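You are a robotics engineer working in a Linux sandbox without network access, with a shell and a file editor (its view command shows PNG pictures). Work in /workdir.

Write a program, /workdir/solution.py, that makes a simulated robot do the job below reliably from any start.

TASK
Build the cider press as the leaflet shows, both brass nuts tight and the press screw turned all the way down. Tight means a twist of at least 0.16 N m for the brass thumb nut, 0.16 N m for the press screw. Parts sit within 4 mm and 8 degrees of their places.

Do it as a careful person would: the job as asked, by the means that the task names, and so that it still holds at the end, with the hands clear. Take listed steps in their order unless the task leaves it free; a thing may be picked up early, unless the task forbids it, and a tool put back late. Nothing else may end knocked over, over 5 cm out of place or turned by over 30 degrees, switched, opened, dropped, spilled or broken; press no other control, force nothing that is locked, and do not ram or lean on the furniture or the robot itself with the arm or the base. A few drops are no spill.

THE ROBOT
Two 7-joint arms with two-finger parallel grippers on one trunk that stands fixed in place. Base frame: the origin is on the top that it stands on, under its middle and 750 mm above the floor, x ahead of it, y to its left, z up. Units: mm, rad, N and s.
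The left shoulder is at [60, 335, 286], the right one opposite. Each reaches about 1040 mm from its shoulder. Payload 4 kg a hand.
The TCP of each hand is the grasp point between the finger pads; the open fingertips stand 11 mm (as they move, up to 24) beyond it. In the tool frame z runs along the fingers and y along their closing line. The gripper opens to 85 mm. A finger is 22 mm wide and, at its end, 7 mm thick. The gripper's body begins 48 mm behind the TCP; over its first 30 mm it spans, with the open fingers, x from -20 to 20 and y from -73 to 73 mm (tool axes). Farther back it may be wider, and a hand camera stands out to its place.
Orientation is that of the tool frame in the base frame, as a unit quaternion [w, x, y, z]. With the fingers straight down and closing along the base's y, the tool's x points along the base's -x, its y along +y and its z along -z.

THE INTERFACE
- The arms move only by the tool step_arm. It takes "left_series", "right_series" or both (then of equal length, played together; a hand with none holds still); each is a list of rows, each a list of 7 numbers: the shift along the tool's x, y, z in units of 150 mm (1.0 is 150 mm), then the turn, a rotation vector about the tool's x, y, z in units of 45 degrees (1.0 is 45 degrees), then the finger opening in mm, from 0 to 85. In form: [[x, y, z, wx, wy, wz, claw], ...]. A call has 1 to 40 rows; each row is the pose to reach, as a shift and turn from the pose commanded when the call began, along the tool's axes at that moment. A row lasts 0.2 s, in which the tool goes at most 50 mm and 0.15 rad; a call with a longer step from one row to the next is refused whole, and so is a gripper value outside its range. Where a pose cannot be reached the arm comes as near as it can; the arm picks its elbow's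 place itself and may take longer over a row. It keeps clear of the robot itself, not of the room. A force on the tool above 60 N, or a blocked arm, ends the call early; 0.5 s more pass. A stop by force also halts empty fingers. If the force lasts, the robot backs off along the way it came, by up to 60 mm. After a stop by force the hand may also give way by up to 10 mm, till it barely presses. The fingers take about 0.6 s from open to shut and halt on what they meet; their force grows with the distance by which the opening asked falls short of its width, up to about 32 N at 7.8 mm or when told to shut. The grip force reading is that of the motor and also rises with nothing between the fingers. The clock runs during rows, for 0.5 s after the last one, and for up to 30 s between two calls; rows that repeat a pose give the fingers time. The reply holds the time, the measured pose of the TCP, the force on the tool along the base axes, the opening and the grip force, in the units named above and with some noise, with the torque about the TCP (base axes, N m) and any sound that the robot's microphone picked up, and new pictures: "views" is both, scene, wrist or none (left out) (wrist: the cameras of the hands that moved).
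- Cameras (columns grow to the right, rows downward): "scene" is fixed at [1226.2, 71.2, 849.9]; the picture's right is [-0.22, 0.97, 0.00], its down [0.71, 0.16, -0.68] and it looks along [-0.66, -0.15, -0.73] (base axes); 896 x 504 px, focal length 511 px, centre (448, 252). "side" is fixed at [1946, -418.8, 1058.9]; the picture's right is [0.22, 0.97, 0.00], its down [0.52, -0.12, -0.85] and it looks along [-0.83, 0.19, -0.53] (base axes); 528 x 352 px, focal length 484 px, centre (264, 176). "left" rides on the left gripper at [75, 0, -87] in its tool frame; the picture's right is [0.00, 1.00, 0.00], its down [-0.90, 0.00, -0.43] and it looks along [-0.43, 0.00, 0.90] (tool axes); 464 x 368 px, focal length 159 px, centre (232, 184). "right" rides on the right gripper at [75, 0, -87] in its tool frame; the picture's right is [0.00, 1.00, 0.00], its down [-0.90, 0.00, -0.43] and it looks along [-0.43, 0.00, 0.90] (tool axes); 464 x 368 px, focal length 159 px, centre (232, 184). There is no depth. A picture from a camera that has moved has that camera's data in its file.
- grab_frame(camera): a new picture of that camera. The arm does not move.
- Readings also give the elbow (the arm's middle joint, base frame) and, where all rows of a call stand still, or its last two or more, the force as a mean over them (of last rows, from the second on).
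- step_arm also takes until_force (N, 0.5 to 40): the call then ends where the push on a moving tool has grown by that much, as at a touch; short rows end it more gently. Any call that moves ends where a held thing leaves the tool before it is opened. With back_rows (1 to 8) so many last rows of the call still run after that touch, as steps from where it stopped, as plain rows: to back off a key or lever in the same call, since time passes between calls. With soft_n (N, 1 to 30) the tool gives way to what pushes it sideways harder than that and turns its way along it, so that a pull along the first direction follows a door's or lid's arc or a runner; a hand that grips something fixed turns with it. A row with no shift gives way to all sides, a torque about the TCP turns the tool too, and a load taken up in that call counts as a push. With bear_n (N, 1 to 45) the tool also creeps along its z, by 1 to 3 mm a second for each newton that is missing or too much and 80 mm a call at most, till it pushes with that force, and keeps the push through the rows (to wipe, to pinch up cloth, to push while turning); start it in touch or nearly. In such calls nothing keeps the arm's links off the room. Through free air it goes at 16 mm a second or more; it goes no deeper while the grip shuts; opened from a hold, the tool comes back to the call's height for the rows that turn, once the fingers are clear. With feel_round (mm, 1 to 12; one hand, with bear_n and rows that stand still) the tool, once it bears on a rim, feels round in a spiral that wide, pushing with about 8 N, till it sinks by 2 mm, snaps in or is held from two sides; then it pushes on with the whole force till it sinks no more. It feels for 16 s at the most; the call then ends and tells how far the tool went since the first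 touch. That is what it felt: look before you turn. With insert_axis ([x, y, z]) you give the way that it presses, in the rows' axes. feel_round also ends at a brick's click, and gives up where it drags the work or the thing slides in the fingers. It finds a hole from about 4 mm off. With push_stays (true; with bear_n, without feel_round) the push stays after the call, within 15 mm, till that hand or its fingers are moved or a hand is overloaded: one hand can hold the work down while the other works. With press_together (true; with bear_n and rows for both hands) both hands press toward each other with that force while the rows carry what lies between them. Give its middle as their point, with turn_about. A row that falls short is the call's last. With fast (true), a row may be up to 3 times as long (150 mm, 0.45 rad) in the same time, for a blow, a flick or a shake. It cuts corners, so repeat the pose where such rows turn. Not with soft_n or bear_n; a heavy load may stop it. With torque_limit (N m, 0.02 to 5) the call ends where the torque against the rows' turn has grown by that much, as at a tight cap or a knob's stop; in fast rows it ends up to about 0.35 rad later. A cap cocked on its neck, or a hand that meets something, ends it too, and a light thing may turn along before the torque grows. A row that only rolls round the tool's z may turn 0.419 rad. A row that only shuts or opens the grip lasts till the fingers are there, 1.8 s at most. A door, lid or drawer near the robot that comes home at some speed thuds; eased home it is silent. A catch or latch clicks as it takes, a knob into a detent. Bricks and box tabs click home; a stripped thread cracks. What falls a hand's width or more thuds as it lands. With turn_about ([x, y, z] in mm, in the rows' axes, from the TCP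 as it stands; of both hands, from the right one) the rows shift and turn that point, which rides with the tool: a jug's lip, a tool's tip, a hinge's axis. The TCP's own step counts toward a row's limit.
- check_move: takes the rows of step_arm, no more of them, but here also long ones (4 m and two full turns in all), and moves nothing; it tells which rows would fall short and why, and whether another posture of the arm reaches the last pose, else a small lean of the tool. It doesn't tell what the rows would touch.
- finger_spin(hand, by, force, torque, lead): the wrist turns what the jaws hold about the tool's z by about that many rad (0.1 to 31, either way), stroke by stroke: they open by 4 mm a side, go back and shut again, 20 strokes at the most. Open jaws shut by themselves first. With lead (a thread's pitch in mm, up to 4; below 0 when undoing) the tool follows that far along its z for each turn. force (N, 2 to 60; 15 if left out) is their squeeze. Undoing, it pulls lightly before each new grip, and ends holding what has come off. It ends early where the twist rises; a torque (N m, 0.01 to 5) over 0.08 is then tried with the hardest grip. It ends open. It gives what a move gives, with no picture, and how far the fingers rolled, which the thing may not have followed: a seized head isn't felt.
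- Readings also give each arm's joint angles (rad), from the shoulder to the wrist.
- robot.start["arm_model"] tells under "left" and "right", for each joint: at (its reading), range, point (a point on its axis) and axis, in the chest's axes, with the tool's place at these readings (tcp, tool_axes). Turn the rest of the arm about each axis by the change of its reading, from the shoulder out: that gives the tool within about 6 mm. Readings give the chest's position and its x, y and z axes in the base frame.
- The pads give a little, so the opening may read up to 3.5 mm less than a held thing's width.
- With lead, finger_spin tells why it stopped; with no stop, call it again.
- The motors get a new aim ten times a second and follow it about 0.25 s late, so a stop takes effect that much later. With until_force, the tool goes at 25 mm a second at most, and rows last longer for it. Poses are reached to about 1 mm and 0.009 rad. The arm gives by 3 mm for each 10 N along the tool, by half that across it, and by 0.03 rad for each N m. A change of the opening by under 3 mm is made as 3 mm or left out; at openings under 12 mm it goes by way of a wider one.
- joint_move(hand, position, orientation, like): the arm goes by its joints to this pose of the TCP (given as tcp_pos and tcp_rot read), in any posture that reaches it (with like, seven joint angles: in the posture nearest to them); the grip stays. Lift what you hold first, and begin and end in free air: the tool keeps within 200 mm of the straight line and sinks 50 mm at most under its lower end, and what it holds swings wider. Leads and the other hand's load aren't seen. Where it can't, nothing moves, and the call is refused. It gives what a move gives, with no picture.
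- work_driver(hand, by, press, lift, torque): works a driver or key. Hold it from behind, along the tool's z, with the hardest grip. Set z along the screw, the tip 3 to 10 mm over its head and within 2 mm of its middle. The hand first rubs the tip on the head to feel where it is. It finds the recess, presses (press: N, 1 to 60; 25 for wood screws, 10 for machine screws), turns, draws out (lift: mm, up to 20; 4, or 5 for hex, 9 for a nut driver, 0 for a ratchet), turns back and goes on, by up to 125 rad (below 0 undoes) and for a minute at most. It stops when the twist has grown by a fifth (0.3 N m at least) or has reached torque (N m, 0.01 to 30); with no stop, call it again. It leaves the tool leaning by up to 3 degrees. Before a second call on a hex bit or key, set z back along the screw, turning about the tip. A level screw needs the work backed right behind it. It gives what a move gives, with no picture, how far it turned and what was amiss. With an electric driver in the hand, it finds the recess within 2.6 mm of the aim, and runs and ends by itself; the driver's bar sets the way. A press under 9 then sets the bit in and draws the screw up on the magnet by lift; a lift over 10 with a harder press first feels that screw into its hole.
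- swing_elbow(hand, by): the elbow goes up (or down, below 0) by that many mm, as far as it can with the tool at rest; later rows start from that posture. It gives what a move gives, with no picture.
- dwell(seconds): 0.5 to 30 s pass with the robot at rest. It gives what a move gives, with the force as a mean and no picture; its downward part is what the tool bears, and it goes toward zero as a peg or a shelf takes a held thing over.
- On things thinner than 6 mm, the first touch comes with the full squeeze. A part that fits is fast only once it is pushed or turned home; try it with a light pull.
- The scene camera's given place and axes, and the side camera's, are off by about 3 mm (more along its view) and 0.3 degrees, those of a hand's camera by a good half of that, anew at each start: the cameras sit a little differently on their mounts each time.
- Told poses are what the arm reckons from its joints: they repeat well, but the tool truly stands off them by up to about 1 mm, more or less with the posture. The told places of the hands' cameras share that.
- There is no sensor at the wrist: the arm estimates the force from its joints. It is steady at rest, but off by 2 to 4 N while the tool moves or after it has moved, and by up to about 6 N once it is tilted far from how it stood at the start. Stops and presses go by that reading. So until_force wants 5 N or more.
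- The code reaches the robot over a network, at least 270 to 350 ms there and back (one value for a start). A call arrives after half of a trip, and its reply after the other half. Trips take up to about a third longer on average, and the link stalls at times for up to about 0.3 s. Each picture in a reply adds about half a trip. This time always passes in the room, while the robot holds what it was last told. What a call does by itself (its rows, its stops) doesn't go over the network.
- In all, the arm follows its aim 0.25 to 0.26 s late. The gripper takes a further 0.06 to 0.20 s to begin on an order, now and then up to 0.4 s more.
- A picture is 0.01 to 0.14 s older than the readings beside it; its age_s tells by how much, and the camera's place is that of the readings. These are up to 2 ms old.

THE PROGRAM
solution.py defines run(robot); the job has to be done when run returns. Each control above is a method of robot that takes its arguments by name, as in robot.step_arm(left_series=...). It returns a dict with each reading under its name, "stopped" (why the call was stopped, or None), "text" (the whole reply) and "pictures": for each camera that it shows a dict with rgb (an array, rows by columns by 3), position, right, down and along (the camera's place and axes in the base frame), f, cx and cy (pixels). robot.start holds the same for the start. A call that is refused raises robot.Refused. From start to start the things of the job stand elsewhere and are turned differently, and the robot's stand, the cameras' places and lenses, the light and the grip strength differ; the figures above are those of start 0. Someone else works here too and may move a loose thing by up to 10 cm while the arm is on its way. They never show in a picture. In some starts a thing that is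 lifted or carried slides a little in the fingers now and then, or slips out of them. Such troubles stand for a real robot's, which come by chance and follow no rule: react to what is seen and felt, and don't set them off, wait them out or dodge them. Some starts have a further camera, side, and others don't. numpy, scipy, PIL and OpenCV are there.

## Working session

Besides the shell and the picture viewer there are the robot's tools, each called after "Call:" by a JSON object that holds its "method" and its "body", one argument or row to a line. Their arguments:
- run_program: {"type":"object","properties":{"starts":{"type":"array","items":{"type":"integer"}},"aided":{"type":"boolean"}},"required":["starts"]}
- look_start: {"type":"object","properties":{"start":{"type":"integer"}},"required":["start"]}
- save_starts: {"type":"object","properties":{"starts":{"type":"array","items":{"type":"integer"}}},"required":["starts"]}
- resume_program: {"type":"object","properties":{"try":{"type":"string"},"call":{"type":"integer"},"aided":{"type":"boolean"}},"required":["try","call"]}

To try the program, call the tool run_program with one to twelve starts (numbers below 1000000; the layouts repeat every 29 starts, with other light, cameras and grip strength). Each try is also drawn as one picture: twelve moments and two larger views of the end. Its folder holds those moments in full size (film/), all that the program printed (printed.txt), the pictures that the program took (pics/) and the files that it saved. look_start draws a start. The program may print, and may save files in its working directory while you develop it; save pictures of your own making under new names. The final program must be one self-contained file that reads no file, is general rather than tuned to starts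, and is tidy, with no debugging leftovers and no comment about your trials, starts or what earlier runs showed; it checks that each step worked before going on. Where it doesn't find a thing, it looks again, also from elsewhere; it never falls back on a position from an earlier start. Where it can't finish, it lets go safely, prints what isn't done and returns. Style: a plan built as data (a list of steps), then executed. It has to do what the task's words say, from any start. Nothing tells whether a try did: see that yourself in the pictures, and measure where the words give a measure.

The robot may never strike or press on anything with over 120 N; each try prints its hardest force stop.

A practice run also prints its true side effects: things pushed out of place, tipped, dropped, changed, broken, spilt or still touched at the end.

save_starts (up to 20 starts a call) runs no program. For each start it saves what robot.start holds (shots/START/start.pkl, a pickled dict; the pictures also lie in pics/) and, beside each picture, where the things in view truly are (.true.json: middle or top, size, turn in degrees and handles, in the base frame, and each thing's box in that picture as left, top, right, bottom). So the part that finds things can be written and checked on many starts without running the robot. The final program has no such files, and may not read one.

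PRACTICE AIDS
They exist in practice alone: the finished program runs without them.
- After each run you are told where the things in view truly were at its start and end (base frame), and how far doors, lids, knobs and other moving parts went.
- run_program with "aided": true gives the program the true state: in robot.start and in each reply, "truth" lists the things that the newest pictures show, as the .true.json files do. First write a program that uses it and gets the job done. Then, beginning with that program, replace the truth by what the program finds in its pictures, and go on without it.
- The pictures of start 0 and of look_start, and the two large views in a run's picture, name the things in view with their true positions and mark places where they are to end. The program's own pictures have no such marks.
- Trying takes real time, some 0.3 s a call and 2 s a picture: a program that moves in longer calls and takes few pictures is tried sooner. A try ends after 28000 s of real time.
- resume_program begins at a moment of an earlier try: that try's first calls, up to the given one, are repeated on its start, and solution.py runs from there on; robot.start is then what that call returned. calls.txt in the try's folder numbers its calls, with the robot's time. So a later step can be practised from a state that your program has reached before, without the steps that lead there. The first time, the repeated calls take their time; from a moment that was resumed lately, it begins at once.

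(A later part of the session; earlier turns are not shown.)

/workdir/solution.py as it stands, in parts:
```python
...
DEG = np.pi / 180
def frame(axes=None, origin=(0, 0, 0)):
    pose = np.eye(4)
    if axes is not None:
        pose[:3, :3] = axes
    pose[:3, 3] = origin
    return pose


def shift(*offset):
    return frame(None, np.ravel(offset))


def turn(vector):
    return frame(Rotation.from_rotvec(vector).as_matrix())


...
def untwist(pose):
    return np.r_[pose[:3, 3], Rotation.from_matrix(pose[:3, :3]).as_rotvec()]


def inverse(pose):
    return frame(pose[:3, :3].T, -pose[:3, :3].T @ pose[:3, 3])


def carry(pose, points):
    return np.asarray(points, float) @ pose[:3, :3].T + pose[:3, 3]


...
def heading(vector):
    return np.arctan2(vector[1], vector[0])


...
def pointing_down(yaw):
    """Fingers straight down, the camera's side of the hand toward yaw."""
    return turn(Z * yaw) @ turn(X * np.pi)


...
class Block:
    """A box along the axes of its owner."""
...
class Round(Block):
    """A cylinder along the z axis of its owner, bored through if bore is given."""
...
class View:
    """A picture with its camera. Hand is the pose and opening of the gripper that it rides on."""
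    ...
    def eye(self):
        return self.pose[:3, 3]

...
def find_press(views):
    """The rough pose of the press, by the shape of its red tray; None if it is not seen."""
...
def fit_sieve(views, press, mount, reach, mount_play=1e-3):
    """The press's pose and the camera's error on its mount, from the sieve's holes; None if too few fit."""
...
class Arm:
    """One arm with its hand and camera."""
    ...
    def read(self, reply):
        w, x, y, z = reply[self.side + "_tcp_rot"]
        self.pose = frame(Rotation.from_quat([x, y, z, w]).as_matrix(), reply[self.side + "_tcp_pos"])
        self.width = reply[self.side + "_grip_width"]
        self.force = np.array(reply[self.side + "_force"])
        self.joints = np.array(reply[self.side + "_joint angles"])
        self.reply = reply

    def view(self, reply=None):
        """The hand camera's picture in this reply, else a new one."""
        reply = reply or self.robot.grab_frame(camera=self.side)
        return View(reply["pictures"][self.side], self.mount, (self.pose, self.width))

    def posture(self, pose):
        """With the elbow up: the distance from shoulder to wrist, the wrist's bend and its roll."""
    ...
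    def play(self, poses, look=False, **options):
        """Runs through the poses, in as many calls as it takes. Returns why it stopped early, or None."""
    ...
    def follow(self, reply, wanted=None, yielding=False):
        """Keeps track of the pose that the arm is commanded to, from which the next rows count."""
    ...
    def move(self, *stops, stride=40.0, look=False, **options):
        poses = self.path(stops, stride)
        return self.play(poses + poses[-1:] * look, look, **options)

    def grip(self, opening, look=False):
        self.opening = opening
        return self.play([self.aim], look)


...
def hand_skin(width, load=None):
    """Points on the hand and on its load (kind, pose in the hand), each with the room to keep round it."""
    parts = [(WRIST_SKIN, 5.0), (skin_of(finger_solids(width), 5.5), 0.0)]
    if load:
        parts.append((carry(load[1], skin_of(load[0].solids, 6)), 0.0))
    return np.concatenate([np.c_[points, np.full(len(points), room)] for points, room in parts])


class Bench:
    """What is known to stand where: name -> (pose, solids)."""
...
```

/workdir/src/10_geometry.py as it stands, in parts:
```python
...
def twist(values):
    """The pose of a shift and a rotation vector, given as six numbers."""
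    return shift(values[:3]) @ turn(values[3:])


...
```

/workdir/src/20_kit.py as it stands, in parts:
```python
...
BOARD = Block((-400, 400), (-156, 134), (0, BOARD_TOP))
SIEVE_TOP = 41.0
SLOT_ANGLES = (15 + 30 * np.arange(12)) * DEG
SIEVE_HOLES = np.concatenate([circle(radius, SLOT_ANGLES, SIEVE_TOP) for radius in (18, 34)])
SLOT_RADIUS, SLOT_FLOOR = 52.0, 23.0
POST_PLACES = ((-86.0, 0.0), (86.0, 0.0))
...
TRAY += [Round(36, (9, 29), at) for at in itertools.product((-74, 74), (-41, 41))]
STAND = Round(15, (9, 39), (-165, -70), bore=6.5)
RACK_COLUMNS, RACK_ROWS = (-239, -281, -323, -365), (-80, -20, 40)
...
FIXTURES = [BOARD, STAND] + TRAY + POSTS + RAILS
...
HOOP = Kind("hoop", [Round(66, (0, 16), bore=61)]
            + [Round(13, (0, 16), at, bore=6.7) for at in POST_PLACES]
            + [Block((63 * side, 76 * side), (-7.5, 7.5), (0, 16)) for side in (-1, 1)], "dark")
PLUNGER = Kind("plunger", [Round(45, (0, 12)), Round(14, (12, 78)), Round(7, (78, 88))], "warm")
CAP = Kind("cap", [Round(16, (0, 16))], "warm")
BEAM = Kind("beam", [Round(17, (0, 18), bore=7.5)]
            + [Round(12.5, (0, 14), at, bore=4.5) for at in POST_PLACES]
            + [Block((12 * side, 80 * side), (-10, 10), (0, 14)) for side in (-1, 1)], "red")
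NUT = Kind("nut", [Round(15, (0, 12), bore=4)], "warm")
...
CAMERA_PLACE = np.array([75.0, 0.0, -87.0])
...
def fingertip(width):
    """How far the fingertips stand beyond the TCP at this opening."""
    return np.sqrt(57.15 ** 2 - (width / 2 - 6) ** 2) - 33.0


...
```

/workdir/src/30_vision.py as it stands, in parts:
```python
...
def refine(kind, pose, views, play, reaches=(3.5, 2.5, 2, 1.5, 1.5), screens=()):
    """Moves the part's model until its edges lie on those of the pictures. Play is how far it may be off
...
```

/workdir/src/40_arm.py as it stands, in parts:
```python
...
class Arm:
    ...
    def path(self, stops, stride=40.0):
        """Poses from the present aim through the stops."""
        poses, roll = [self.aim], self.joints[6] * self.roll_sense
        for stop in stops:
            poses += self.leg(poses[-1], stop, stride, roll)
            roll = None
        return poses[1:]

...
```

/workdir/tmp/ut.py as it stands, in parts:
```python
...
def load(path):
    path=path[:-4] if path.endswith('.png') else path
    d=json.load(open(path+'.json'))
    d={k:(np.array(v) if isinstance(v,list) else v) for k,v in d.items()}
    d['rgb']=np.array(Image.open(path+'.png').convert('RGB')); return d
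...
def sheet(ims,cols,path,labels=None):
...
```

View /workdir/start0/pics/000_scene.png

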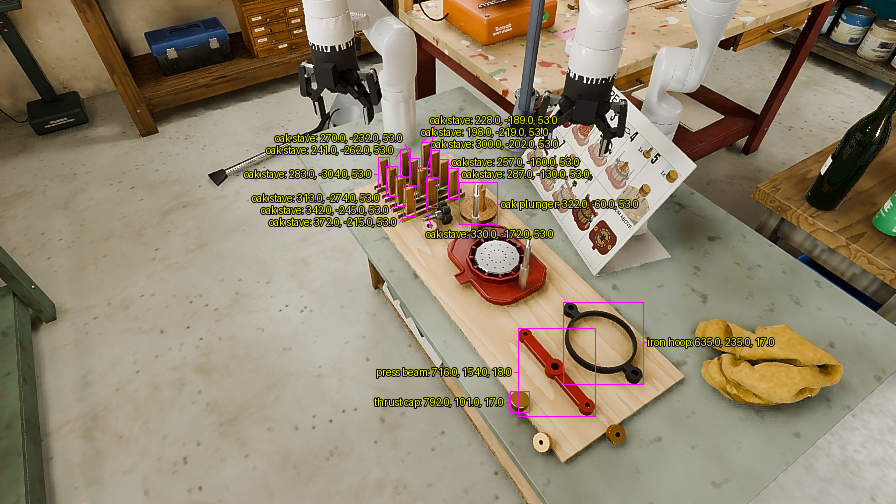

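```bash
cd /workdir; ls runs/006_start0 runs/006_start0/*/ | head -80; cat runs/006_start0/printed.txt | head -40; cat runs/006_start0/calls.txt | head -50; cat shots/0/pics/000_scene.true.json | head -c 1500
```

```text
runs/006_start0:
calls.txt
data.pkl
film
film.png
pics
printed.txt
solution.py

runs/006_start0/film/:
00_0s.png
01_6s.png
02_12s.png
03_18s.png
04_26s.png
05_31s.png
06_46s.png
07_54s.png
08_61s.png
09_67s.png
10_73s.png
11_73s.png

runs/006_start0/pics/:
000_left.json
000_left.png
000_right.json
000_right.png
000_scene.json
000_scene.png
000_side.json
000_side.png
004_right.json
004_right.png
007_right.json
007_right.png
008_right.json
008_right.png
010_right.json
010_right.png
011_right.json
011_right.png
013_right.json
013_right.png
014_right.json
014_right.png
016_right.json
016_right.png
017_right.json
017_right.png
021_left.json
021_left.png
024_left.json
024_left.png
025_left.json
025_left.png
027_left.json
027_left.png
028_left.json
028_left.png
030_left.json
030_left.png
031_left.json
031_left.png
033_left.json
033_left.png
034_left.json
034_left.png
right 0 0 340 149 None [642.95   1.42  -2.04] [-0.974  1.543  1.639] [ 0.106 -0.287  0.9  ] [ 0.4 -1.3 -1.2]
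right 0 0 220 139 None [589.37   1.08  -1.88] [-0.159  1.08   1.792] [ 0.684 -0.496  0.   ] [-0.4 -1.4  0.1]
right 0 0 310 39 None [535.63   1.15   0.  ] [0.208 1.14  0.096] [-0.011  0.086 -0.4  ] [ 0.1 -0.8 -0.7]
right 0 0 220 -61 None [589.37   1.08   1.88] [ 0.574  1.136 -1.553] [0.503 0.417 0.5  ] [ 0.  -0.6 -0.1]
right 0 0 364 -31 None [595.7    1.32   1.52] [ 0.595  1.286 -1.279] [-0.706  0.044 -0.134] [ 2.   0.2 -0.7]
FIT [484.0905  11.2879   0.       0.       0.       0.7857] [-1.6568e+00  1.3342e+00  1.7890e+00 -1.3000e-03  2.8000e-03 -3.5000e-03]
right -170 -100 330 -45 None [469.37   1.11   1.35] [ 0.658  1.119 -1.143] [-0.516  0.498  0.3  ] [-0.2 -0.3 -0.9]
right -300 -80 300 -45 None [348.12   0.95   1.32] [ 0.625  0.944 -1.325] [0.566 0.387 0.4  ] [-0.2 -0.1  0.2]
right -260 0 300 45 None [ 3.233e+02  9.500e-01 -2.700e-01] [0.794 0.958 0.066] [0.271 0.204 0.4  ] [-0.8  0.5  0. ]
right -120 -40 330 105 None [499.66   1.14  -1.45] [0.742 1.166 1.728] [ 0.562 -0.126 -0.3  ] [-0.9  0.1 -1.2]
left 0 0 340 -147 None [628.22   1.39   2.05] [-0.536  1.412  1.827] [-0.691 -0.087  1.7  ] [ 0.9 -0.2  0.6]
left 0 0 300 -137 None [600.51   1.25   1.88] [-0.384  1.271  1.714] [ 0.029 -0.188 -0.3  ] [ 0.6 -0.2  1.2]
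left 0 0 220 -37 None [484.87   0.87   0.  ] [0.    0.859 0.016] [-0.118  0.514  0.3  ] [-0.7 -1.   0.2]
left 0 0 310 63 None [604.52   1.28  -1.88] [ 0.37   1.293 -1.705] [-0.122  0.197 -0.1  ] [ 0.4 -1.3  0.9]
left 0 0 364 33 None [581.77   1.3   -1.54] [ 0.351  1.253 -1.393] [ 0.366 -0.427  0.463] [ 2.2 -1.5  0.3]
FIT [484.6724  11.174    0.       0.       0.       0.7832] [ 6.338e-01 -3.634e-01 -1.394e+00 -6.000e-04 -7.000e-04  7.600e-03]
left 200 -110 330 -45 None [6.8104e+02 1.5200e+00 4.5000e-01] [0.003 1.515 0.456] [ 0.124 -0.323 -0.2  ] [ 0.2 -0.5  0.2]
left 260 20 240 -45 None [574.66   1.08   0.65] [-0.012  1.086  0.656] [-0.753  0.356 -0.6  ] [-0.2  0.3  1.3]
left 300 -100 322 245 None [775.03   1.83   1.85] [-0.002  1.84   1.599] [15.108 42.637 -1.382] [-1.1 -0.8  0.4]
left 340 0 322 245 None [719.92   1.6    1.92] [-0.019  1.587  1.922] [-0.025  0.313 -0.743] [ 0.3 -1.7  0.2]
1 4.5 s step_arm
2 6.0 s step_arm
3 9.0 s step_arm
4 11.6 s swing_elbow
5 13.8 s step_arm
6 18.4 s step_arm
7 22.9 s step_arm
8 25.9 s step_arm
9 28.6 s step_arm
10 30.9 s step_arm
11 34.9 s step_arm
12 38.4 s step_arm
13 41.0 s step_arm
14 42.2 s step_arm
15 46.1 s step_arm
16 47.5 s swing_elbow
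17 49.3 s step_arm
18 53.9 s step_arm
19 58.4 s step_arm
20 61.0 s step_arm
21 64.7 s step_arm
22 67.2 s step_arm
23 70.7 s step_arm
24 72.9 s step_arm
{"time_s": 0.0, "things": [{"name": "oak stave", "centre": [283.0, -304.0, 53.0], "size": [10.0, 22.0, 88.0], "yaw": 45.0, "tilt": 0, "foot_top_z": [9.0, 97.0], "box": [378, 157, 389, 187]}, {"name": "oak stave", "centre": [313.0, -274.0, 53.0], "size": [10.0, 22.0, 88.0], "yaw": 45.0, "tilt": 0, "foot_top_z": [9.0, 97.0], "box": [386, 166, 397, 196]}, {"name": "oak stave", "centre": [342.0, -245.0, 53.0], "size": [10.0, 22.0, 88.0], "yaw": 45.0, "tilt": 0, "foot_top_z": [9.0, 97.0], "box": [395, 176, 405, 206]}, {"name": "oak stave", "centre": [372.0, -215.0, 53.0], "size": [10.0, 22.0, 88.0], "yaw": 45.0, "tilt": 0, "foot_top_z": [9.0, 97.0], "box": [403, 185, 415, 216]}, {"name": "oak stave", "centre": [241.0, -262.0, 53.0], "size": [10.0, 22.0, 88.0], "yaw": 45.0, "tilt": 0, "foot_top_z": [9.0, 97.0], "box": [400, 149, 410, 177]}, {"name": "oak stave", "centre": [270.0, -232.0, 53.0], "size": [10.0, 22.0, 88.0], "yaw": 45.0, "tilt": 0, "foot_top_z": [9.0, 97.0], "box": [409, 158, 419, 186]}, {"name": "oak stave", "centre": [300.0, -202.0, 53.0], "size": [10.0, 22.0, 88.0], "yaw": 45.0, "tilt": 0, "foot_top_z": [9.0, 97.0], "box": [417, 167, 427, 197]}, {"name": "oak stave", "centre": [330.0, -172.0, 53.0], "size": [10.0, 22.0, 88.0], "yaw": 45.0, "tilt": 0, "foot_top_z": [9.0, 97.0], "box": [426, 177, 437, 207]}, {"name": "oak stave", "centre": [198.0, -219.0, 53.0], "size": [10.0, 22.0, 88.0], "yaw": 45.0, "tilt": 0, "foot_top_z": [9.0, 97.0], "box": [421, 142, 431, 169]
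```

```bash
cd /workdir; python - <<'E'
import re
s=open('src/20_kit.py').read()
s=s.replace('STAND = Round(15, (9, 39), (-165, -70), bore=6.5)','STAND = Round(15.5, (9, 36), (-165, -70), bore=6.75)')
s=s.replace('[Round(13, (0, 16), at, bore=6.7) for','[Round(13.25, (0, 16), at, bore=6.45) for').replace('(-7.5, 7.5), (0, 16))','(-7.75, 7.75), (0, 16))')
s=s.replace('[Round(45, (0, 12)), Round(14, (12, 78)), Round(7, (78, 88))]','[Round(45, (0, 12.5)), Round(15, (12.5, 76.5)), Round(6.5, (76.5, 88))]')
s=s.replace('Round(17, (0, 18), bore=7.5)','Round(17, (0, 18), bore=7.75)').replace('Round(12.5, (0, 14), at, bore=4.5)','Round(12.75, (0, 14), at, bore=4.25)').replace('(-10, 10), (0, 14))','(-10.75, 10.75), (0, 14))')
open('src/20_kit.py','w').write(s)
E
cat > src/dev_common.py <<'E'

import pickle
np.set_printoptions(precision=2, suppress=True, linewidth=200)
LOG = open("log.txt", "w", buffering=1)
def log(*a): print(*a, file=LOG)
VIEWS = []
def keep(tag, v, **k):
    VIEWS.append(dict(tag=tag, told=v.told, pose=v.pose, rgb=v.rgb.astype("u1"), hand=v.hand, f=v.focal, **k)); return v
def camera_at(eye, yaw, lean=0.0):
    pose = pointing_down(yaw) @ turn(Y * lean)
    return frame(pose[:3, :3], eye - pose[:3, :3] @ CAMERA_PLACE)
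def up(p, h=230): return shift(0, 0, max(0, h - p[2, 3])) @ p
def said(A): return A.reply["text"].split("\n")
def calib(robot, A, press):
    vs = []
    out = heading(press[:3, 3] - A.shoulder)
    sgn = np.sign(A.joints[6] * A.roll_sense)
    A.move(shift(0, 0, 330 - A.pose[2, 3]) @ A.aim)
    B = Bench(); B.things["press"] = (press, FIXTURES)
    B.things["any"] = (np.eye(4), [Block((-1000,2000),(-1000,1000),(0,95))])
    skin = hand_skin(20)
    for k, (h, yaw) in enumerate(((340, -110), (220, -100), (220, 0), (220, 100))):
        pose = camera_at(carry(press, (0, 0, h)), out + sgn * yaw * DEG)
        while B.room(skin, [pose]) < 12: pose = shift(0, 0, 10) @ pose
        A.move(up(A.aim), up(pose), pose, look=True)
        vs.append(A.view(A.reply))
        if k == 0: A.follow(robot.swing_elbow(hand=A.side, by=200))
    fit = fit_sieve(vs[:1], press, A.mount, 12)
    press, A.mount = fit_sieve(vs, fit[0], A.mount, 6, 1)
    log("FIT", A.side, untwist(press).tolist(), untwist(A.mount).tolist())
    return press
PARK = {"left": shift(400, 440, 380) @ pointing_down(-1.0), "right": shift(400, -440, 380) @ pointing_down(1.0)}
E
cat > src/dev_staves.py <<'E'

def run(robot):
    try: trial(robot)
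    finally: pickle.dump(VIEWS, open("views.pkl", "wb"))
def trial(robot):
    L, R = Arm(robot, "left"), Arm(robot, "right")
    press = find_press([View(p, hand=(a.pose, a.width) if a else None) for p, a in
             ((p, {"left": L, "right": R}.get(n)) for n, p in robot.start["pictures"].items())])
    L.opening = R.opening = 24
    R.move(PARK["right"])
    pl = calib(robot, L, press)
    L.move(up(L.aim, 330), PARK["left"])
    press = calib(robot, R, press)
    B = Bench(); B.things["press"] = (press, FIXTURES)
    rack = [press @ shift(u, v, 9) for u in RACK_COLUMNS for v in RACK_ROWS]
    for n, k in enumerate((0, 11, 5, 6, 1, 2, 3, 4, 7, 8, 9, 10)):
        a = SLOT_ANGLES[k]
        slot = press @ turn(Z * a) @ shift(SLOT_RADIUS, 0, SLOT_FLOOR)
        src = rack[n]
        away = {0: 1, 11: -1, 5: -1, 6: 1}.get(k, 0)
        best = None
        for flip in (0, 1):
            seat = slot @ turn(Z * np.pi * flip)
            s = away * (1 - 2 * flip)
            # stave frame -> tool frame
            g = shift(0, 3 * s, 88 - 11) @ turn(-X * s * 7 * DEG) @ pointing_down(-np.pi / 2) @ shift(0, 0, 11 - fingertip(10))
            e = abs(R.posture(seat @ g)[2])
            if best is None or e < best[0]: best = (e, seat, g)
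        _, seat, g = best
        room = B.room(hand_skin(18), [shift(0, 0, h) @ seat @ g for h in (0, 15, 30)])
        at = src @ g
        R.opening = 24
        R.move(up(R.aim, 220), up(at, 220), shift(0, 0, 45) @ at, look=True)
        keep(f"pre{n}", R.view(R.reply), stave=src)
        R.move(at, stride=12)
        R.grip(0)
        w = R.width
        held = inverse(R.pose) @ src
        hov = shift(0, 0, 18 + 6) @ seat @ inverse(held)
        R.move(shift(0, 0, 40) @ R.aim, stride=15)
        R.move(up(R.aim, 290), up(hov, 290), shift(0, 0, 30) @ hov)
        R.move(hov, stride=10, look=True)
        v = keep(f"hov{n}", R.view(R.reply), held=held, press=press)
        fit = fit_sieve([v], press, R.mount, 3)
        d = untwist(inverse(press) @ fit[0]) if fit else None
        off = untwist(inverse(seat) @ R.pose @ held)
        s = R.move(shift(0, 0, -8) @ seat @ inverse(held), stride=5, until_force=7)
        z = untwist(inverse(seat) @ R.pose @ held)
        log(n, k, "room", round(room, 1), "w", w, "press d", d, "off", off[:3], "stop", s, "at", z[:3], R.force)
        if z[2] > 8:
            s = R.play([R.aim] * 3, bear_n=8, feel_round=4)
            log("  feel", s, untwist(inverse(seat) @ R.pose @ held)[:3], said(R)[:3])
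        R.grip(18)
        R.move(shift(0, 0, 40) @ R.aim, stride=15, look=True)
        keep(f"post{n}", R.view(R.reply), seat=seat)
    R.move(up(R.aim, 330), PARK["right"])
E
cat > build.sh <<'E'
#!/bin/bash
cd /workdir; cat src/[1-9][0-9]_*.py $(for f in "$@"; do echo src/dev_$f.py; done) > solution.py; python -c "import ast;ast.parse(open('solution.py').read())"
E
chmod +x build.sh; ./build.sh common staves
```

```text
(no output)
```

Call:
{"method": "run_program", "body": {
  "starts": [0]
}}

```text
start 0: the program ran to its end; ended at 370 s after 130 calls; force stops 0; side effects: none; picture: runs/007_start0/film.png
truly, at the start (base frame, mm): oak stave middle [283.0, -304.0, 53.0], turned 45.0 degrees; oak stave middle [313.0, -274.0, 53.0], turned 45.0 degrees; oak stave middle [342.0, -245.0, 53.0], turned 45.0 degrees; oak stave middle [372.0, -215.0, 53.0], turned 45.0 degrees; oak stave middle [241.0, -262.0, 53.0], turned 45.0 degrees; oak stave middle [270.0, -232.0, 53.0], turned 45.0 degrees; oak stave middle [300.0, -202.0, 53.0], turned 45.0 degrees; oak stave middle [330.0, -172.0, 53.0], turned 45.0 degrees; oak stave middle [198.0, -219.0, 53.0], turned 45.0 degrees; oak stave middle [228.0, -189.0, 53.0], turned 45.0 degrees; oak stave middle [257.0, -160.0, 53.0], turned 45.0 degrees; oak stave middle [287.0, -130.0, 53.0], turned 45.0 degrees; iron hoop middle [635.0, 235.0, 17.0], turned 45.0 degrees; oak plunger middle [322.0, -60.0, 53.0], turned 45.0 degrees; thrust cap middle [792.0, 101.0, 17.0], turned 62.0 degrees; press beam middle [716.0, 154.0, 18.0], turned 45.0 degrees
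truly, at the end (base frame, mm): oak stave middle [511.0, -35.0, 71.0], turned 120.0 degrees; oak stave middle [439.0, 38.0, 71.0], turned 151.0 degrees; oak stave middle [459.0, -35.0, 71.0], turned 60.0 degrees; oak stave middle [511.0, 56.0, 71.0], turned 59.0 degrees; oak stave middle [481.0, -161.0, 14.0], turned 71.0 degrees; oak stave middle [431.0, 11.0, 71.0], turned 180.0 degrees; oak stave middle [485.0, 64.0, 71.0], turned 90.0 degrees; oak stave middle [530.0, 38.0, 71.0], turned -150.0 degrees; oak stave middle [198.0, -219.0, 53.0], turned 45.0 degrees; oak stave middle [485.0, -42.0, 71.0], turned 90.0 degrees; oak stave middle [458.0, 57.0, 71.0], turned 120.0 degrees; oak stave middle [439.0, -15.0, 71.0], turned -150.0 degrees; iron hoop middle [635.0, 235.0, 17.0], turned 45.0 degrees; oak plunger middle [322.0, -60.0, 53.0], turned 45.0 degrees; thrust cap middle [792.0, 101.0, 17.0], turned 62.0 degrees; press beam middle [716.0, 155.0, 18.0], turned 45.0 degrees
```

```bash
cd /workdir; cat runs/007_start0/log.txt
```

```text
FIT left [484.5534021898692, 11.265007147785367, 0.0, 0.0, 0.0, 0.79107412037558] [0.8654460288538988, -0.34983725236612856, -1.009805292373817, 7.476303894176835e-05, 0.0018405308333568264, 0.0007270016583097655]
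FIT right [484.14196920842636, 11.205188793833686, 0.0, 0.0, 0.0, 0.7816997398879774] [-1.8252854298993213, 0.9677845987260241, 1.5512302450054571, -0.002700357155150415, 0.0015975848250406272, 0.00042952180423119974]
0 0 room 4.8 w 9.9 press d [0.2  0.18 0.   0.   0.   0.  ] off [ 0.42 -0.16 23.88] stop stopped in row 7 (right hand): the force on the tool changed by as much as was asked; the commanded pose now lies on the row's line, as far along as the tool got at [0.18 0.88 4.07] [-0.6  0.8  0.7]
1 11 room 4.8 w 9.9 press d [-0.25  0.43  0.    0.    0.    0.  ] off [ 1.23 -0.04 23.2 ] stop stopped in row 7 (right hand): the force on the tool changed by as much as was asked; the commanded pose now lies on the row's line, as far along as the tool got at [-0.92  0.13  4.12] [ 1.1  0.5 -0.1]
2 5 room 4.8 w 9.9 press d [-0.27 -0.01  0.    0.    0.    0.  ] off [ 0.09  0.31 24.01] stop stopped in row 7 (right hand): the force on the tool changed by as much as was asked; the commanded pose now lies on the row's line, as far along as the tool got at [0.72 0.82 3.91] [ 0.8 -1.   1.2]
3 6 room 4.8 w 9.9 press d [0.48 0.03 0.   0.   0.   0.  ] off [ 0.66  0.01 23.9 ] stop stopped in row 7 (right hand): the force on the tool changed by as much as was asked; the commanded pose now lies on the row's line, as far along as the tool got at [0.01 1.22 4.01] [-0.8 -1.1  0.7]
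4 1 room 10.1 w 9.9 press d [0.08 0.4  0.   0.   0.   0.  ] off [-0.22  0.22 23.9 ] stop stopped in row 7 (right hand): the force on the tool changed by as much as was asked; the commanded pose now lies on the row's line, as far along as the tool got at [0.78 0.66 4.  ] [-0.2 -0.1  0.3]
5 2 room 11.4 w 9.9 press d [ 0.01  0.21  0.    0.    0.   -0.  ] off [ 0.42  0.39 23.6 ] stop stopped in row 4 (right hand): the force on the tool changed by as much as was asked; the commanded pose now lies on the row's line, as far along as the tool got at [ 0.76  0.06 18.8 ] [-0.6 -0.2 -0.3]
  feel None [0.69 1.56 2.81] ['time_s: 189.9', 'left_tcp_pos: [397.9, 439.5, 379.7]', 'left_tcp_rot: [0.0, 0.88, -0.476, 0.0]']
6 3 room 20.0 w 9.9 press d [-0.3   0.16  0.    0.    0.    0.  ] off [ 0.05 -0.05 23.9 ] stop stopped in row 4 (right hand): the force on the tool changed by as much as was asked; the commanded pose now lies on the row's line, as far along as the tool got at [ 0.11 -0.36 19.  ] [-0.7 -0.9  1. ]
  feel None [0.16 1.11 2.7 ] ['time_s: 228.6', 'left_tcp_pos: [397.9, 439.6, 379.7]', 'left_tcp_rot: [0.0, 0.88, -0.476, 0.0]']
7 4 room 13.1 w 9.9 press d [-0.21  0.12  0.    0.    0.    0.  ] off [ 0.35  0.74 24.1 ] stop stopped in row 6 (right hand): the force on the tool changed by as much as was asked; the commanded pose now lies on the row's line, as far along as the tool got at [0.68 0.87 4.1 ] [-0.3 -1.8  1.3]
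8 7 room 13.1 w 9.9 press d [ 0.58 -0.08  0.    0.    0.    0.  ] off [ 0.51  1.18 23.9 ] stop stopped in row 7 (right hand): the force on the tool changed by as much as was asked; the commanded pose now lies on the row's line, as far along as the tool got at [-0.57  0.78  3.7 ] [-1.  -0.5  1.2]
9 8 room 20.0 w 9.9 press d [ 0.55  0.29  0.    0.    0.   -0.  ] off [ 0.04 -0.06 23.9 ] stop stopped in row 7 (right hand): the force on the tool changed by as much as was asked; the commanded pose now lies on the row's line, as far along as the tool got at [-0.64  0.76  3.8 ] [ 1.  -0.9  1. ]
10 9 room 11.4 w 9.9 press d [ 0.16  0.67  0.    0.    0.   -0.  ] off [ 19.54  59.1  157.56] stop None at [ 18.74  53.65 140.84] [ 0.3 -0.3 -0.4]
  feel None [16.42 53.06 91.83] ['time_s: 336.4', 'left_tcp_pos: [397.9, 439.6, 379.7]', 'left_tcp_rot: [0.0, 0.88, -0.476, 0.0]']
11 10 room 10.1 w 0.0 press d [-0.12  0.5   0.    0.    0.   -0.  ] off [ 0.06 -0.72 24.3 ] stop None at [-0.6  -0.19 -7.7 ] [ 0.1  0.6 -0.2]
```

View /workdir/runs/007_start0/film.png

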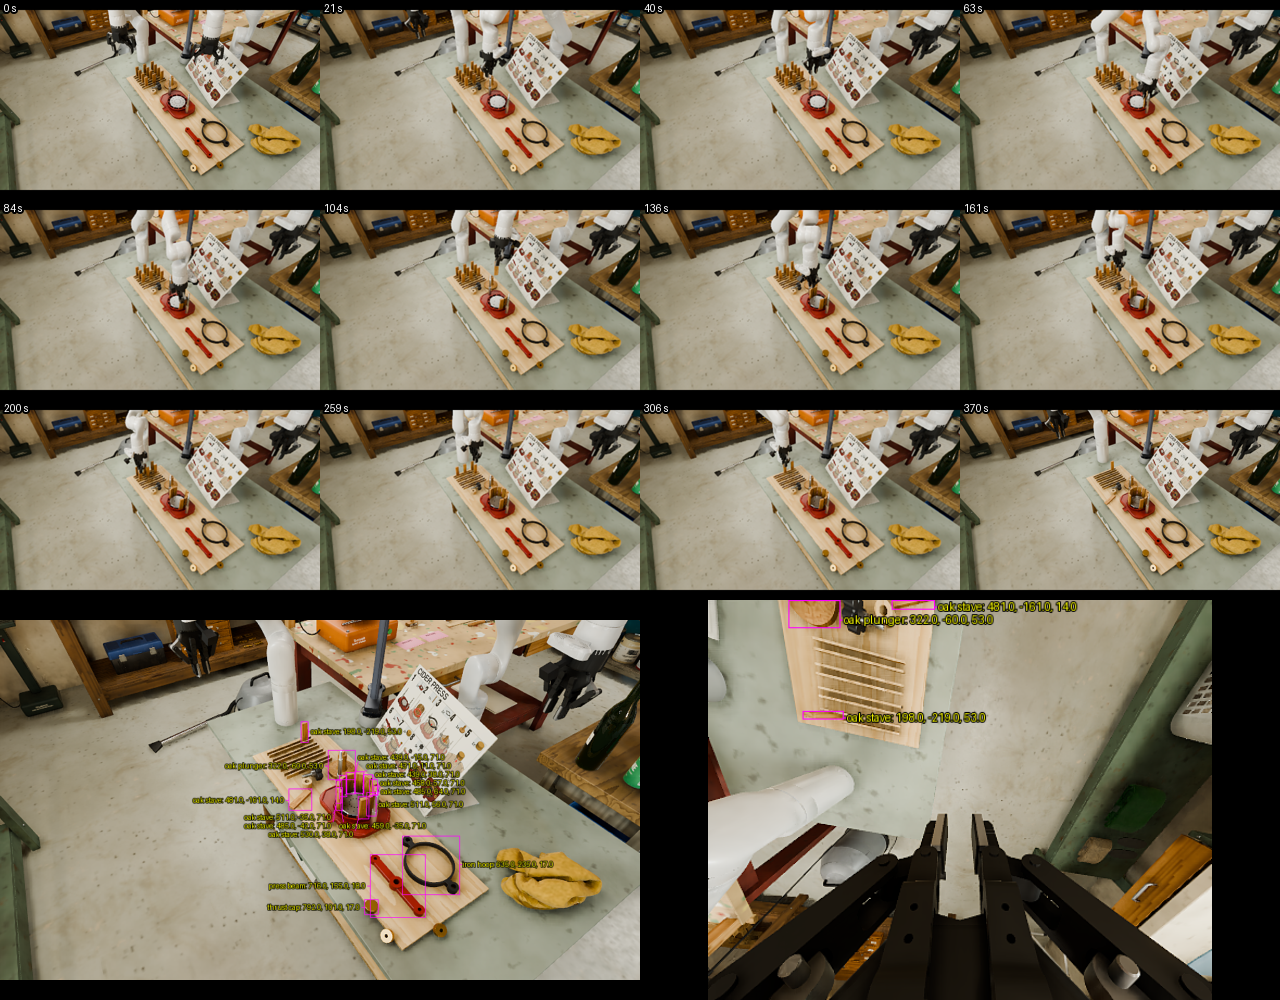

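```bash
cd /workdir; sed -n 100,130p runs/007_start0/calls.txt | tr '\n' ';'; ls runs/007_start0/pics | tail -24 | tr '\n' ' '; python - <<'E'
import pickle
s=pickle.load(open('/workdir/shots/0/start.pkl','rb'))
print(s.keys()); print(s['arm_model']['right']); print(s['text'][:1500])
E
```

```text
100 273.6 s step_arm;101 275.2 s step_arm;102 279.1 s step_arm;103 280.9 s step_arm;104 282.2 s step_arm;105 283.6 s step_arm;106 288.2 s step_arm;107 290.0 s step_arm;108 292.4 s step_arm;109 294.1 s step_arm;110 295.6 s step_arm;111 299.8 s step_arm;112 306.4 s step_arm;113 307.8 s step_arm;114 308.8 s step_arm;115 313.2 s step_arm;116 314.4 s step_arm;117 316.1 s step_arm;118 336.4 s step_arm;119 338.0 s step_arm;120 339.6 s step_arm;121 344.2 s step_arm;122 349.8 s step_arm;123 351.0 s step_arm;124 352.7 s step_arm;125 358.1 s step_arm;126 359.7 s step_arm;127 362.3 s step_arm;128 363.7 s step_arm;129 365.3 s step_arm;130 369.6 s step_arm;120_right.json 120_right.png 126_right.json 126_right.png 130_right.json 130_right.png 131_right.json 131_right.png 137_right.json 137_right.png 140_right.json 140_right.png 141_right.json 141_right.png 147_right.json 147_right.png 152_right.json 152_right.png 153_right.json 153_right.png 159_right.json 159_right.png 162_right.json 162_right.png dict_keys(['stopped', 'text', 'time_s', 'left_tcp_pos', 'left_tcp_rot', 'left_force', 'left_wrist_torque', 'left_grip_width', 'left_grasp_force', 'left_joint angles', 'left_elbow', 'right_tcp_pos', 'right_tcp_rot', 'right_force', 'right_wrist_torque', 'right_grip_width', 'right_grasp_force', 'right_joint angles', 'right_elbow', 'chest position', 'chest axes', 'pictures', 'arm_model'])
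{'at': [-0.80896, 0.58032, -1.46939, 1.54985, 0.57788, 1.53065, 2.47697], 'range': [[-3.05433, 3.05433], [-2.19911, 2.19911], [-3.05433, 3.05433], [0.03491, 2.53073], [-3.05433, 3.05433], [-2.04204, 2.04204], [-3.05433, 3.05433]], 'point': [[60.0, -330.0, -128.3], [56.1, -333.7, 0.0], [131.1, -421.6, 176.0], [207.6, -500.8, 355.4], [368.2, -367.9, 351.0], [451.4, -302.4, 346.9], [451.6, -302.1, 179.5]], 'axis': [[0.0, 0.0, 1.0], [0.7236, 0.6903, 0.0], [-0.3785, 0.3968, -0.8363], [-0.5011, 0.6718, 0.5455], [-0.786, -0.6171, 0.0379], [-0.6175, 0.7866, -0.0005], [-0.002, -0.001, 1.0]], 'slides': [False, False, False, False, False, False, False], 'tcp': [451.9, -301.9, 37.4], 'tool_axes': [[-1.0, -0.001, -0.002], [-0.001, 1.0, 0.001], [0.002, 0.001, -1.0]]}
time_s: 0.0
left_tcp_pos: [443.0, 124.5, 313.5]
left_tcp_rot: [0.0, -0.002, 1.0, 0.0]
left_force: [0.0, 0.0, 0.0]
left_wrist_torque: [-0.01, 0.01, 0.0]
left_grip_width: 85.1
left_grasp_force: 0.0
left_joint angles: [0.045, 0.377, -0.653, 1.452, 0.23, 1.389, 2.433]
left_elbow: [210.9, 330.0, 677.8]
right_tcp_pos: [451.8, -301.8, 323.1]
right_tcp_rot: [0.001, -0.001, 1.0, 0.001]
right_force: [0.2, -0.1, 0.0]
right_wrist_torque: [0.0, 0.04, 0.01]
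right_grip_width: 85.1
right_grasp_force: 0.0
right_joint angles: [-0.808, 0.581, -1.47, 1.55, 0.578, 1.531, 2.477]
right_elbow: [208.0, -500.9, 641.0]
chest position: [-0.1, -0.0, 285.8]
chest axes: [[1.0, 0.0004, 0.0], [-0.0004, 1.0, 0.0], [0.0, 0.0, 1.0]]
```

```bash
cd /workdir; sed -i 's/SIEVE_TOP = 41.0/SIEVE_TOP = 42.0/; s/SLOT_RADIUS, SLOT_FLOOR = 52.0, 23.0/SLOT_RADIUS, SLOT_FLOOR = 53.0, 27.0/' src/20_kit.py
python - <<'E'
import pickle
s=pickle.load(open('/workdir/shots/0/start.pkl','rb'))
open('/workdir/src/dev_common.py','a').write('''
READINGS = ("time_s", "left_", "right_", "chest ")
class Proxy:
    def __init__(self, robot, first=0):
        self.r, self.n, self.Refused = robot, first, robot.Refused
        self.start = dict(robot.start)
        if "arm_model" not in self.start: self.start["arm_model"] = ARM_MODEL
    def __getattr__(self, name):
        def call(**k):
            out = getattr(self.r, name)(**k)
            self.n += 1
            extra = [l for l in out["text"].split("\\n") if l and not l.startswith(READINGS) and not l.startswith(("picture", "Picture"))]
            if extra: log("   #%d %s t=%s" % (self.n, name, out.get("time_s")), " | ".join(extra)[:420])
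            return out
        return call
ARM_MODEL = ''' + repr({k:{n:v[n] for n in ('point','axis','tool_axes')} for k,v in s['arm_model'].items()}) + '''
def run(robot):
    robot = Proxy(robot, FIRST)
    try: trial(robot)
    finally: pickle.dump(VIEWS, open("views.pkl", "wb"))
''')
E
cat > src/dev_t2.py <<'E'
FIRST = 110
def look(A, tag, pose, **k):
    A.move(up(A.aim, 260), up(pose, 260), pose, look=True)
    return keep(tag, A.view(A.reply), **k)
def rel(press, pose): return untwist(inverse(press) @ pose) * [1,1,1,1/DEG,1/DEG,1/DEG]
def trial(robot):
    L, R = Arm(robot, "left"), Arm(robot, "right")
    L.opening = R.opening = 24
    press = twist(np.array([484.35, 11.2, 0, 0, 0, 0.7854]))
    R.move(up(R.aim, 330), PARK["right"])
    press = calib(robot, L, press)
    A = L
    rack = [press @ shift(u, v, 9) for u in RACK_COLUMNS for v in RACK_ROWS]
    for n, k in ((10, 9), (11, 10)):
        slot = press @ turn(Z * SLOT_ANGLES[k]) @ shift(SLOT_RADIUS, 0, SLOT_FLOOR)
        g = shift(0, 0, 88 - 11) @ pointing_down(-np.pi / 2) @ shift(0, 0, 11 - fingertip(10))
        seat = min((slot, slot @ turn(Z * np.pi)), key=lambda s: abs(A.posture(s @ g)[2]))
        src = rack[n]; at = src @ g
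        A.opening = 24
        look(A, f"pre{n}", shift(0, 0, 45) @ at)
        A.move(at, stride=12); A.grip(0)
        held = inverse(A.pose) @ src
        hov = shift(0, 0, 21) @ seat @ inverse(held)
        A.move(shift(0, 0, 40) @ A.aim, stride=15)
        A.move(up(A.aim, 290), up(hov, 290), shift(0, 0, 30) @ hov)
        A.move(hov, stride=10, look=True)
        keep(f"hov{n}", A.view(A.reply), held=held, press=press)
        s = A.move(shift(0, 0, -4) @ seat @ inverse(held), stride=5, until_force=7)
        z = untwist(inverse(seat) @ A.pose @ held); log(n, A.width, z)
        if z[2] > 4: A.play([A.aim] * 3, bear_n=8, feel_round=4)
        A.grip(18)
        A.move(shift(0, 0, 40) @ A.aim, stride=15)
    log("STAVES DONE", robot.n)
    # hoop
    hoop = shift(635, 235, 9) @ turn(Z * 45 * DEG)
    g = shift(0, 63.2, 5) @ pointing_down(np.pi) @ shift(0, 0, -fingertip(5))
    log("posture", A.posture(hoop @ g), A.posture(press @ shift(0,0,100) @ g))
    A.opening = 24
    v1 = look(A, "hoop1", shift(0, 0, 120) @ hoop @ g)
    A.move(shift(0, 0, 40) @ hoop @ g, look=True); v2 = keep("hoop2", A.view(A.reply))
    fit = refine(HOOP, hoop, [v1, v2], [5, 5, .3, .003, .003, .1]); hoop = fit.pose
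    log("hoop", rel(press, hoop), fit.support)
    A.move(hoop @ g, stride=10); A.grip(0, look=True)
    held = inverse(A.pose) @ hoop
    keep("hoopgrip", A.view(A.reply), held=held)
    log("w", A.width, A.force)
    A.move(shift(0, 0, 60) @ A.aim, stride=10, look=True)
    v = keep("hooplift", A.view(A.reply), held=held)
    fit = refine(HOOP, A.pose @ held, [v], [2, 2, 2, .1, .1, .05]); log("in hand", rel(A.pose @ held, fit.pose), fit.support, A.force, A.reply["left_wrist_torque"])
    held = inverse(A.pose) @ fit.pose
    hov = press @ shift(0, 0, 186) @ inverse(held)
    A.move(up(A.aim, 250), up(hov, 250), hov, look=True)
    v = keep("hoophov", A.view(A.reply), held=held)
    fit = refine(HOOP, A.pose @ held, [v], [2, 2, 2, .1, .1, .05]); log("in hand", rel(A.pose @ held, fit.pose), fit.support)
    held = inverse(A.pose) @ fit.pose
    A.move(press @ shift(0, 0, 184) @ inverse(held))
    A.move(press @ shift(0, 0, 100) @ inverse(held), stride=5, until_force=7, look=True)
    keep("hoopdown", A.view(A.reply), held=held)
    log("hoop at", rel(press, A.pose @ held), A.force, robot.n)
    robot.grab_frame(camera="scene")
E
./build.sh common t2
```

```text
(no output)
```

Call:
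{"method": "resume_program", "body": {
  "try": "007_start0",
  "call": 110
}}

```text
start 0: the program ran to its end; ended at 399 s after 35 calls; force stops 0; side effects: cp hoop is still touched; picture: runs/008_start0/film.png
truly, at the start (base frame, mm): oak stave middle [283.0, -304.0, 53.0], turned 45.0 degrees; oak stave middle [313.0, -274.0, 53.0], turned 45.0 degrees; oak stave middle [342.0, -245.0, 53.0], turned 45.0 degrees; oak stave middle [372.0, -215.0, 53.0], turned 45.0 degrees; oak stave middle [241.0, -262.0, 53.0], turned 45.0 degrees; oak stave middle [270.0, -232.0, 53.0], turned 45.0 degrees; oak stave middle [300.0, -202.0, 53.0], turned 45.0 degrees; oak stave middle [330.0, -172.0, 53.0], turned 45.0 degrees; oak stave middle [198.0, -219.0, 53.0], turned 45.0 degrees; oak stave middle [228.0, -189.0, 53.0], turned 45.0 degrees; oak stave middle [257.0, -160.0, 53.0], turned 45.0 degrees; oak stave middle [287.0, -130.0, 53.0], turned 45.0 degrees; iron hoop middle [635.0, 235.0, 17.0], turned 45.0 degrees; oak plunger middle [322.0, -60.0, 53.0], turned 45.0 degrees; thrust cap middle [792.0, 101.0, 17.0], turned 62.0 degrees; press beam middle [716.0, 154.0, 18.0], turned 45.0 degrees
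truly, at the end (base frame, mm): oak stave middle [511.0, -34.0, 71.0], turned 120.0 degrees; oak stave middle [439.0, 38.0, 71.0], turned 151.0 degrees; oak stave middle [459.0, -35.0, 71.0], turned 60.0 degrees; oak stave middle [511.0, 56.0, 71.0], turned 59.0 degrees; oak stave middle [531.0, -15.0, 71.0], turned -30.0 degrees; oak stave middle [431.0, 11.0, 71.0], turned 180.0 degrees; oak stave middle [485.0, 64.0, 71.0], turned 90.0 degrees; oak stave middle [530.0, 38.0, 71.0], turned -150.0 degrees; oak stave middle [537.0, 11.0, 71.0], turned 1.0 degrees; oak stave middle [485.0, -42.0, 71.0], turned 90.0 degrees; oak stave middle [458.0, 57.0, 71.0], turned 120.0 degrees; oak stave middle [439.0, -15.0, 71.0], turned -150.0 degrees; iron hoop middle [485.0, 10.0, 117.0], turned 45.0 degrees; oak plunger middle [322.0, -60.0, 53.0], turned 45.0 degrees; thrust cap middle [792.0, 101.0, 17.0], turned 62.0 degrees; press beam middle [716.0, 155.0, 18.0], turned 45.0 degrees
```

```bash
cd /workdir; cat runs/008_start0/log.txt; ls runs/008_start0/pics | grep png | tr '\n' ' '; tail -12 runs/008_start0/calls.txt
```

```text
   #111 step_arm t=300.6 right joints allow a turn about the tool's z of: [5.411, -1.571]
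   #112 step_arm t=301.8 left joints allow a turn about the tool's z of: [1.745, -4.363]
   #113 step_arm t=305.6 left joints allow a turn about the tool's z of: [1.396, -5.411]
   #114 swing_elbow t=307.6 left hand out of reach, approached as far as the arm can: row 1
   #115 step_arm t=309.5 left joints allow a turn about the tool's z of: [1.745, -5.585]
   #116 step_arm t=314.0 left joints allow a turn about the tool's z of: [4.014, -4.014]
   #117 step_arm t=318.6 left joints allow a turn about the tool's z of: [5.585, -1.745]
FIT left [484.6949743375407, 11.348419102917386, 0.0, 0.0, 0.0, 0.7915441111652325] [0.19760986723281576, 0.11931246454015164, -1.6836689728743028, 0.0007649189613873322, 0.004215876739356602, 0.0008143554643114945]
   #118 step_arm t=323.4 left joints allow a turn about the tool's z of: [3.84, -2.967]
   #119 step_arm t=325.2 left joints allow a turn about the tool's z of: [4.014, -2.967]
   #120 step_arm t=326.6 left joints allow a turn about the tool's z of: [4.014, -2.967]
   #121 step_arm t=328.0 left joints allow a turn about the tool's z of: [3.84, -2.967]
   #122 step_arm t=332.4 left joints allow a turn about the tool's z of: [2.094, -5.061]
   #123 step_arm t=334.0 left joints allow a turn about the tool's z of: [2.094, -5.061]
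   #124 step_arm t=336.6 left joints allow a turn about the tool's z of: [2.094, -5.061] | stopped in row 6 (left hand): the force on the tool changed by as much as was asked; the commanded pose now lies on the row's line, as far along as the tool got
10 9.9 [ 0.14 -1.33 -0.    0.   -0.   -0.  ]
   #125 step_arm t=337.8 left joints allow a turn about the tool's z of: [2.094, -5.061]
   #126 step_arm t=339.2 left joints allow a turn about the tool's z of: [2.094, -5.061]
   #127 step_arm t=343.4 left joints allow a turn about the tool's z of: [4.189, -2.967]
   #128 step_arm t=345.2 left joints allow a turn about the tool's z of: [4.189, -2.967]
   #129 step_arm t=346.4 left joints allow a turn about the tool's z of: [4.189, -2.967]
   #130 step_arm t=347.8 left joints allow a turn about the tool's z of: [4.189, -2.967]
   #131 step_arm t=352.4 left joints allow a turn about the tool's z of: [2.618, -4.712]
   #132 step_arm t=354.0 left joints allow a turn about the tool's z of: [2.618, -4.712]
   #133 step_arm t=355.7 left joints allow a turn about the tool's z of: [2.618, -4.712] | stopped in row 4 (left hand): the force on the tool changed by as much as was asked; the commanded pose now lies on the row's line, as far along as the tool got
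11 9.9 [ 0.32  0.01 14.9   0.    0.    0.  ]
   #134 step_arm t=374.3 left joints allow a turn about the tool's z of: [2.618, -4.712] | the left tool went since the first touch: [0.6, 0.1, -0.9]
   #135 step_arm t=376.1 left joints allow a turn about the tool's z of: [2.618, -4.712]
   #136 step_arm t=377.5 left joints allow a turn about the tool's z of: [2.618, -4.712]
STAVES DONE 136
posture (np.float64(536.7507827495563), np.float64(0.786733696301791), np.float64(2.2515056167753027)) (np.float64(495.78339224918597), np.float64(0.8809633702305812), np.float64(1.7151770466314904))
   #137 step_arm t=381.1 left joints allow a turn about the tool's z of: [1.571, -6.109]
   #138 step_arm t=382.6 left joints allow a turn about the tool's z of: [1.571, -6.109]
hoop [265.45  50.87   8.72   0.11   0.09   0.07] 0.6830422438092926
   #139 step_arm t=384.8 left joints allow a turn about the tool's z of: [1.571, -6.109]
   #140 step_arm t=386.2 left joints allow a turn about the tool's z of: [1.571, -6.109]
w 6.1 [ 0.5 -0.3  0.3]
   #141 step_arm t=388.5 left joints allow a turn about the tool's z of: [1.571, -6.109]
in hand [ 0.43 -0.5  -1.41  0.95  0.13 -0.1 ] 0.7671453929854366 [-0.1 -0.1 -2.6] [0.29, 0.12, 0.03]
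   #142 step_arm t=392.4 left joints allow a turn about the tool's z of: [2.269, -5.76]
in hand [-0.17  0.25 -0.32  0.23 -0.07  0.06] 0.7201204936531131
   #143 step_arm t=393.6 left joints allow a turn about the tool's z of: [2.269, -5.76]
   #144 step_arm t=398.0 left joints allow a turn about the tool's z of: [2.269, -5.76] | stopped in row 18 (left hand): the force on the tool changed by as much as was asked; the commanded pose now lies on the row's line, as far along as the tool got
hoop at [ -0.28  -0.53 108.77   0.06   0.17  -0.23] [ 0.4 -0.5 -2.1] 144
   #145 grab_frame t=None taken
141_right.png 144_left.png 147_left.png 148_left.png 149_left.png 150_left.png 156_left.png 160_left.png 166_left.png 172_left.png 173_left.png 175_left.png 176_left.png 177_left.png 179_left.png 181_scene.png 134 374.3 s step_arm
135 376.1 s step_arm
136 377.5 s step_arm
137 381.1 s step_arm
138 382.6 s step_arm
139 384.8 s step_arm
140 386.2 s step_arm
141 388.5 s step_arm
142 392.4 s step_arm
143 393.6 s step_arm
144 398.0 s step_arm
145 398.4 s grab_frame
```

```bash
cd /workdir; cat > tmp/show.py <<'E'
import sys; sys.path.insert(0,'/workdir/tmp')
from ut import *
run=sys.argv[1]; names=sys.argv[3:]; k=float(sys.argv[2])
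ims=[]
for n in names:
    crop=None
    if ':' in n: n,c=n.split(':'); crop=list(map(int,c.split(',')))
    i=Image.open(glob.glob(f'/workdir/runs/{run}*/pics/{n}*.png')[0]).convert('RGB')
    if crop: i=i.crop(crop)
    ims.append(i.resize((int(i.width*k),int(i.height*k)),Image.LANCZOS))
sheet(ims,max(1,min(len(ims),1500//max(i.width for i in ims))),'/workdir/tmp/a.png',names)
E
python tmp/show.py 008 1.5 166 176 177 179
```

```text
(no output)
```

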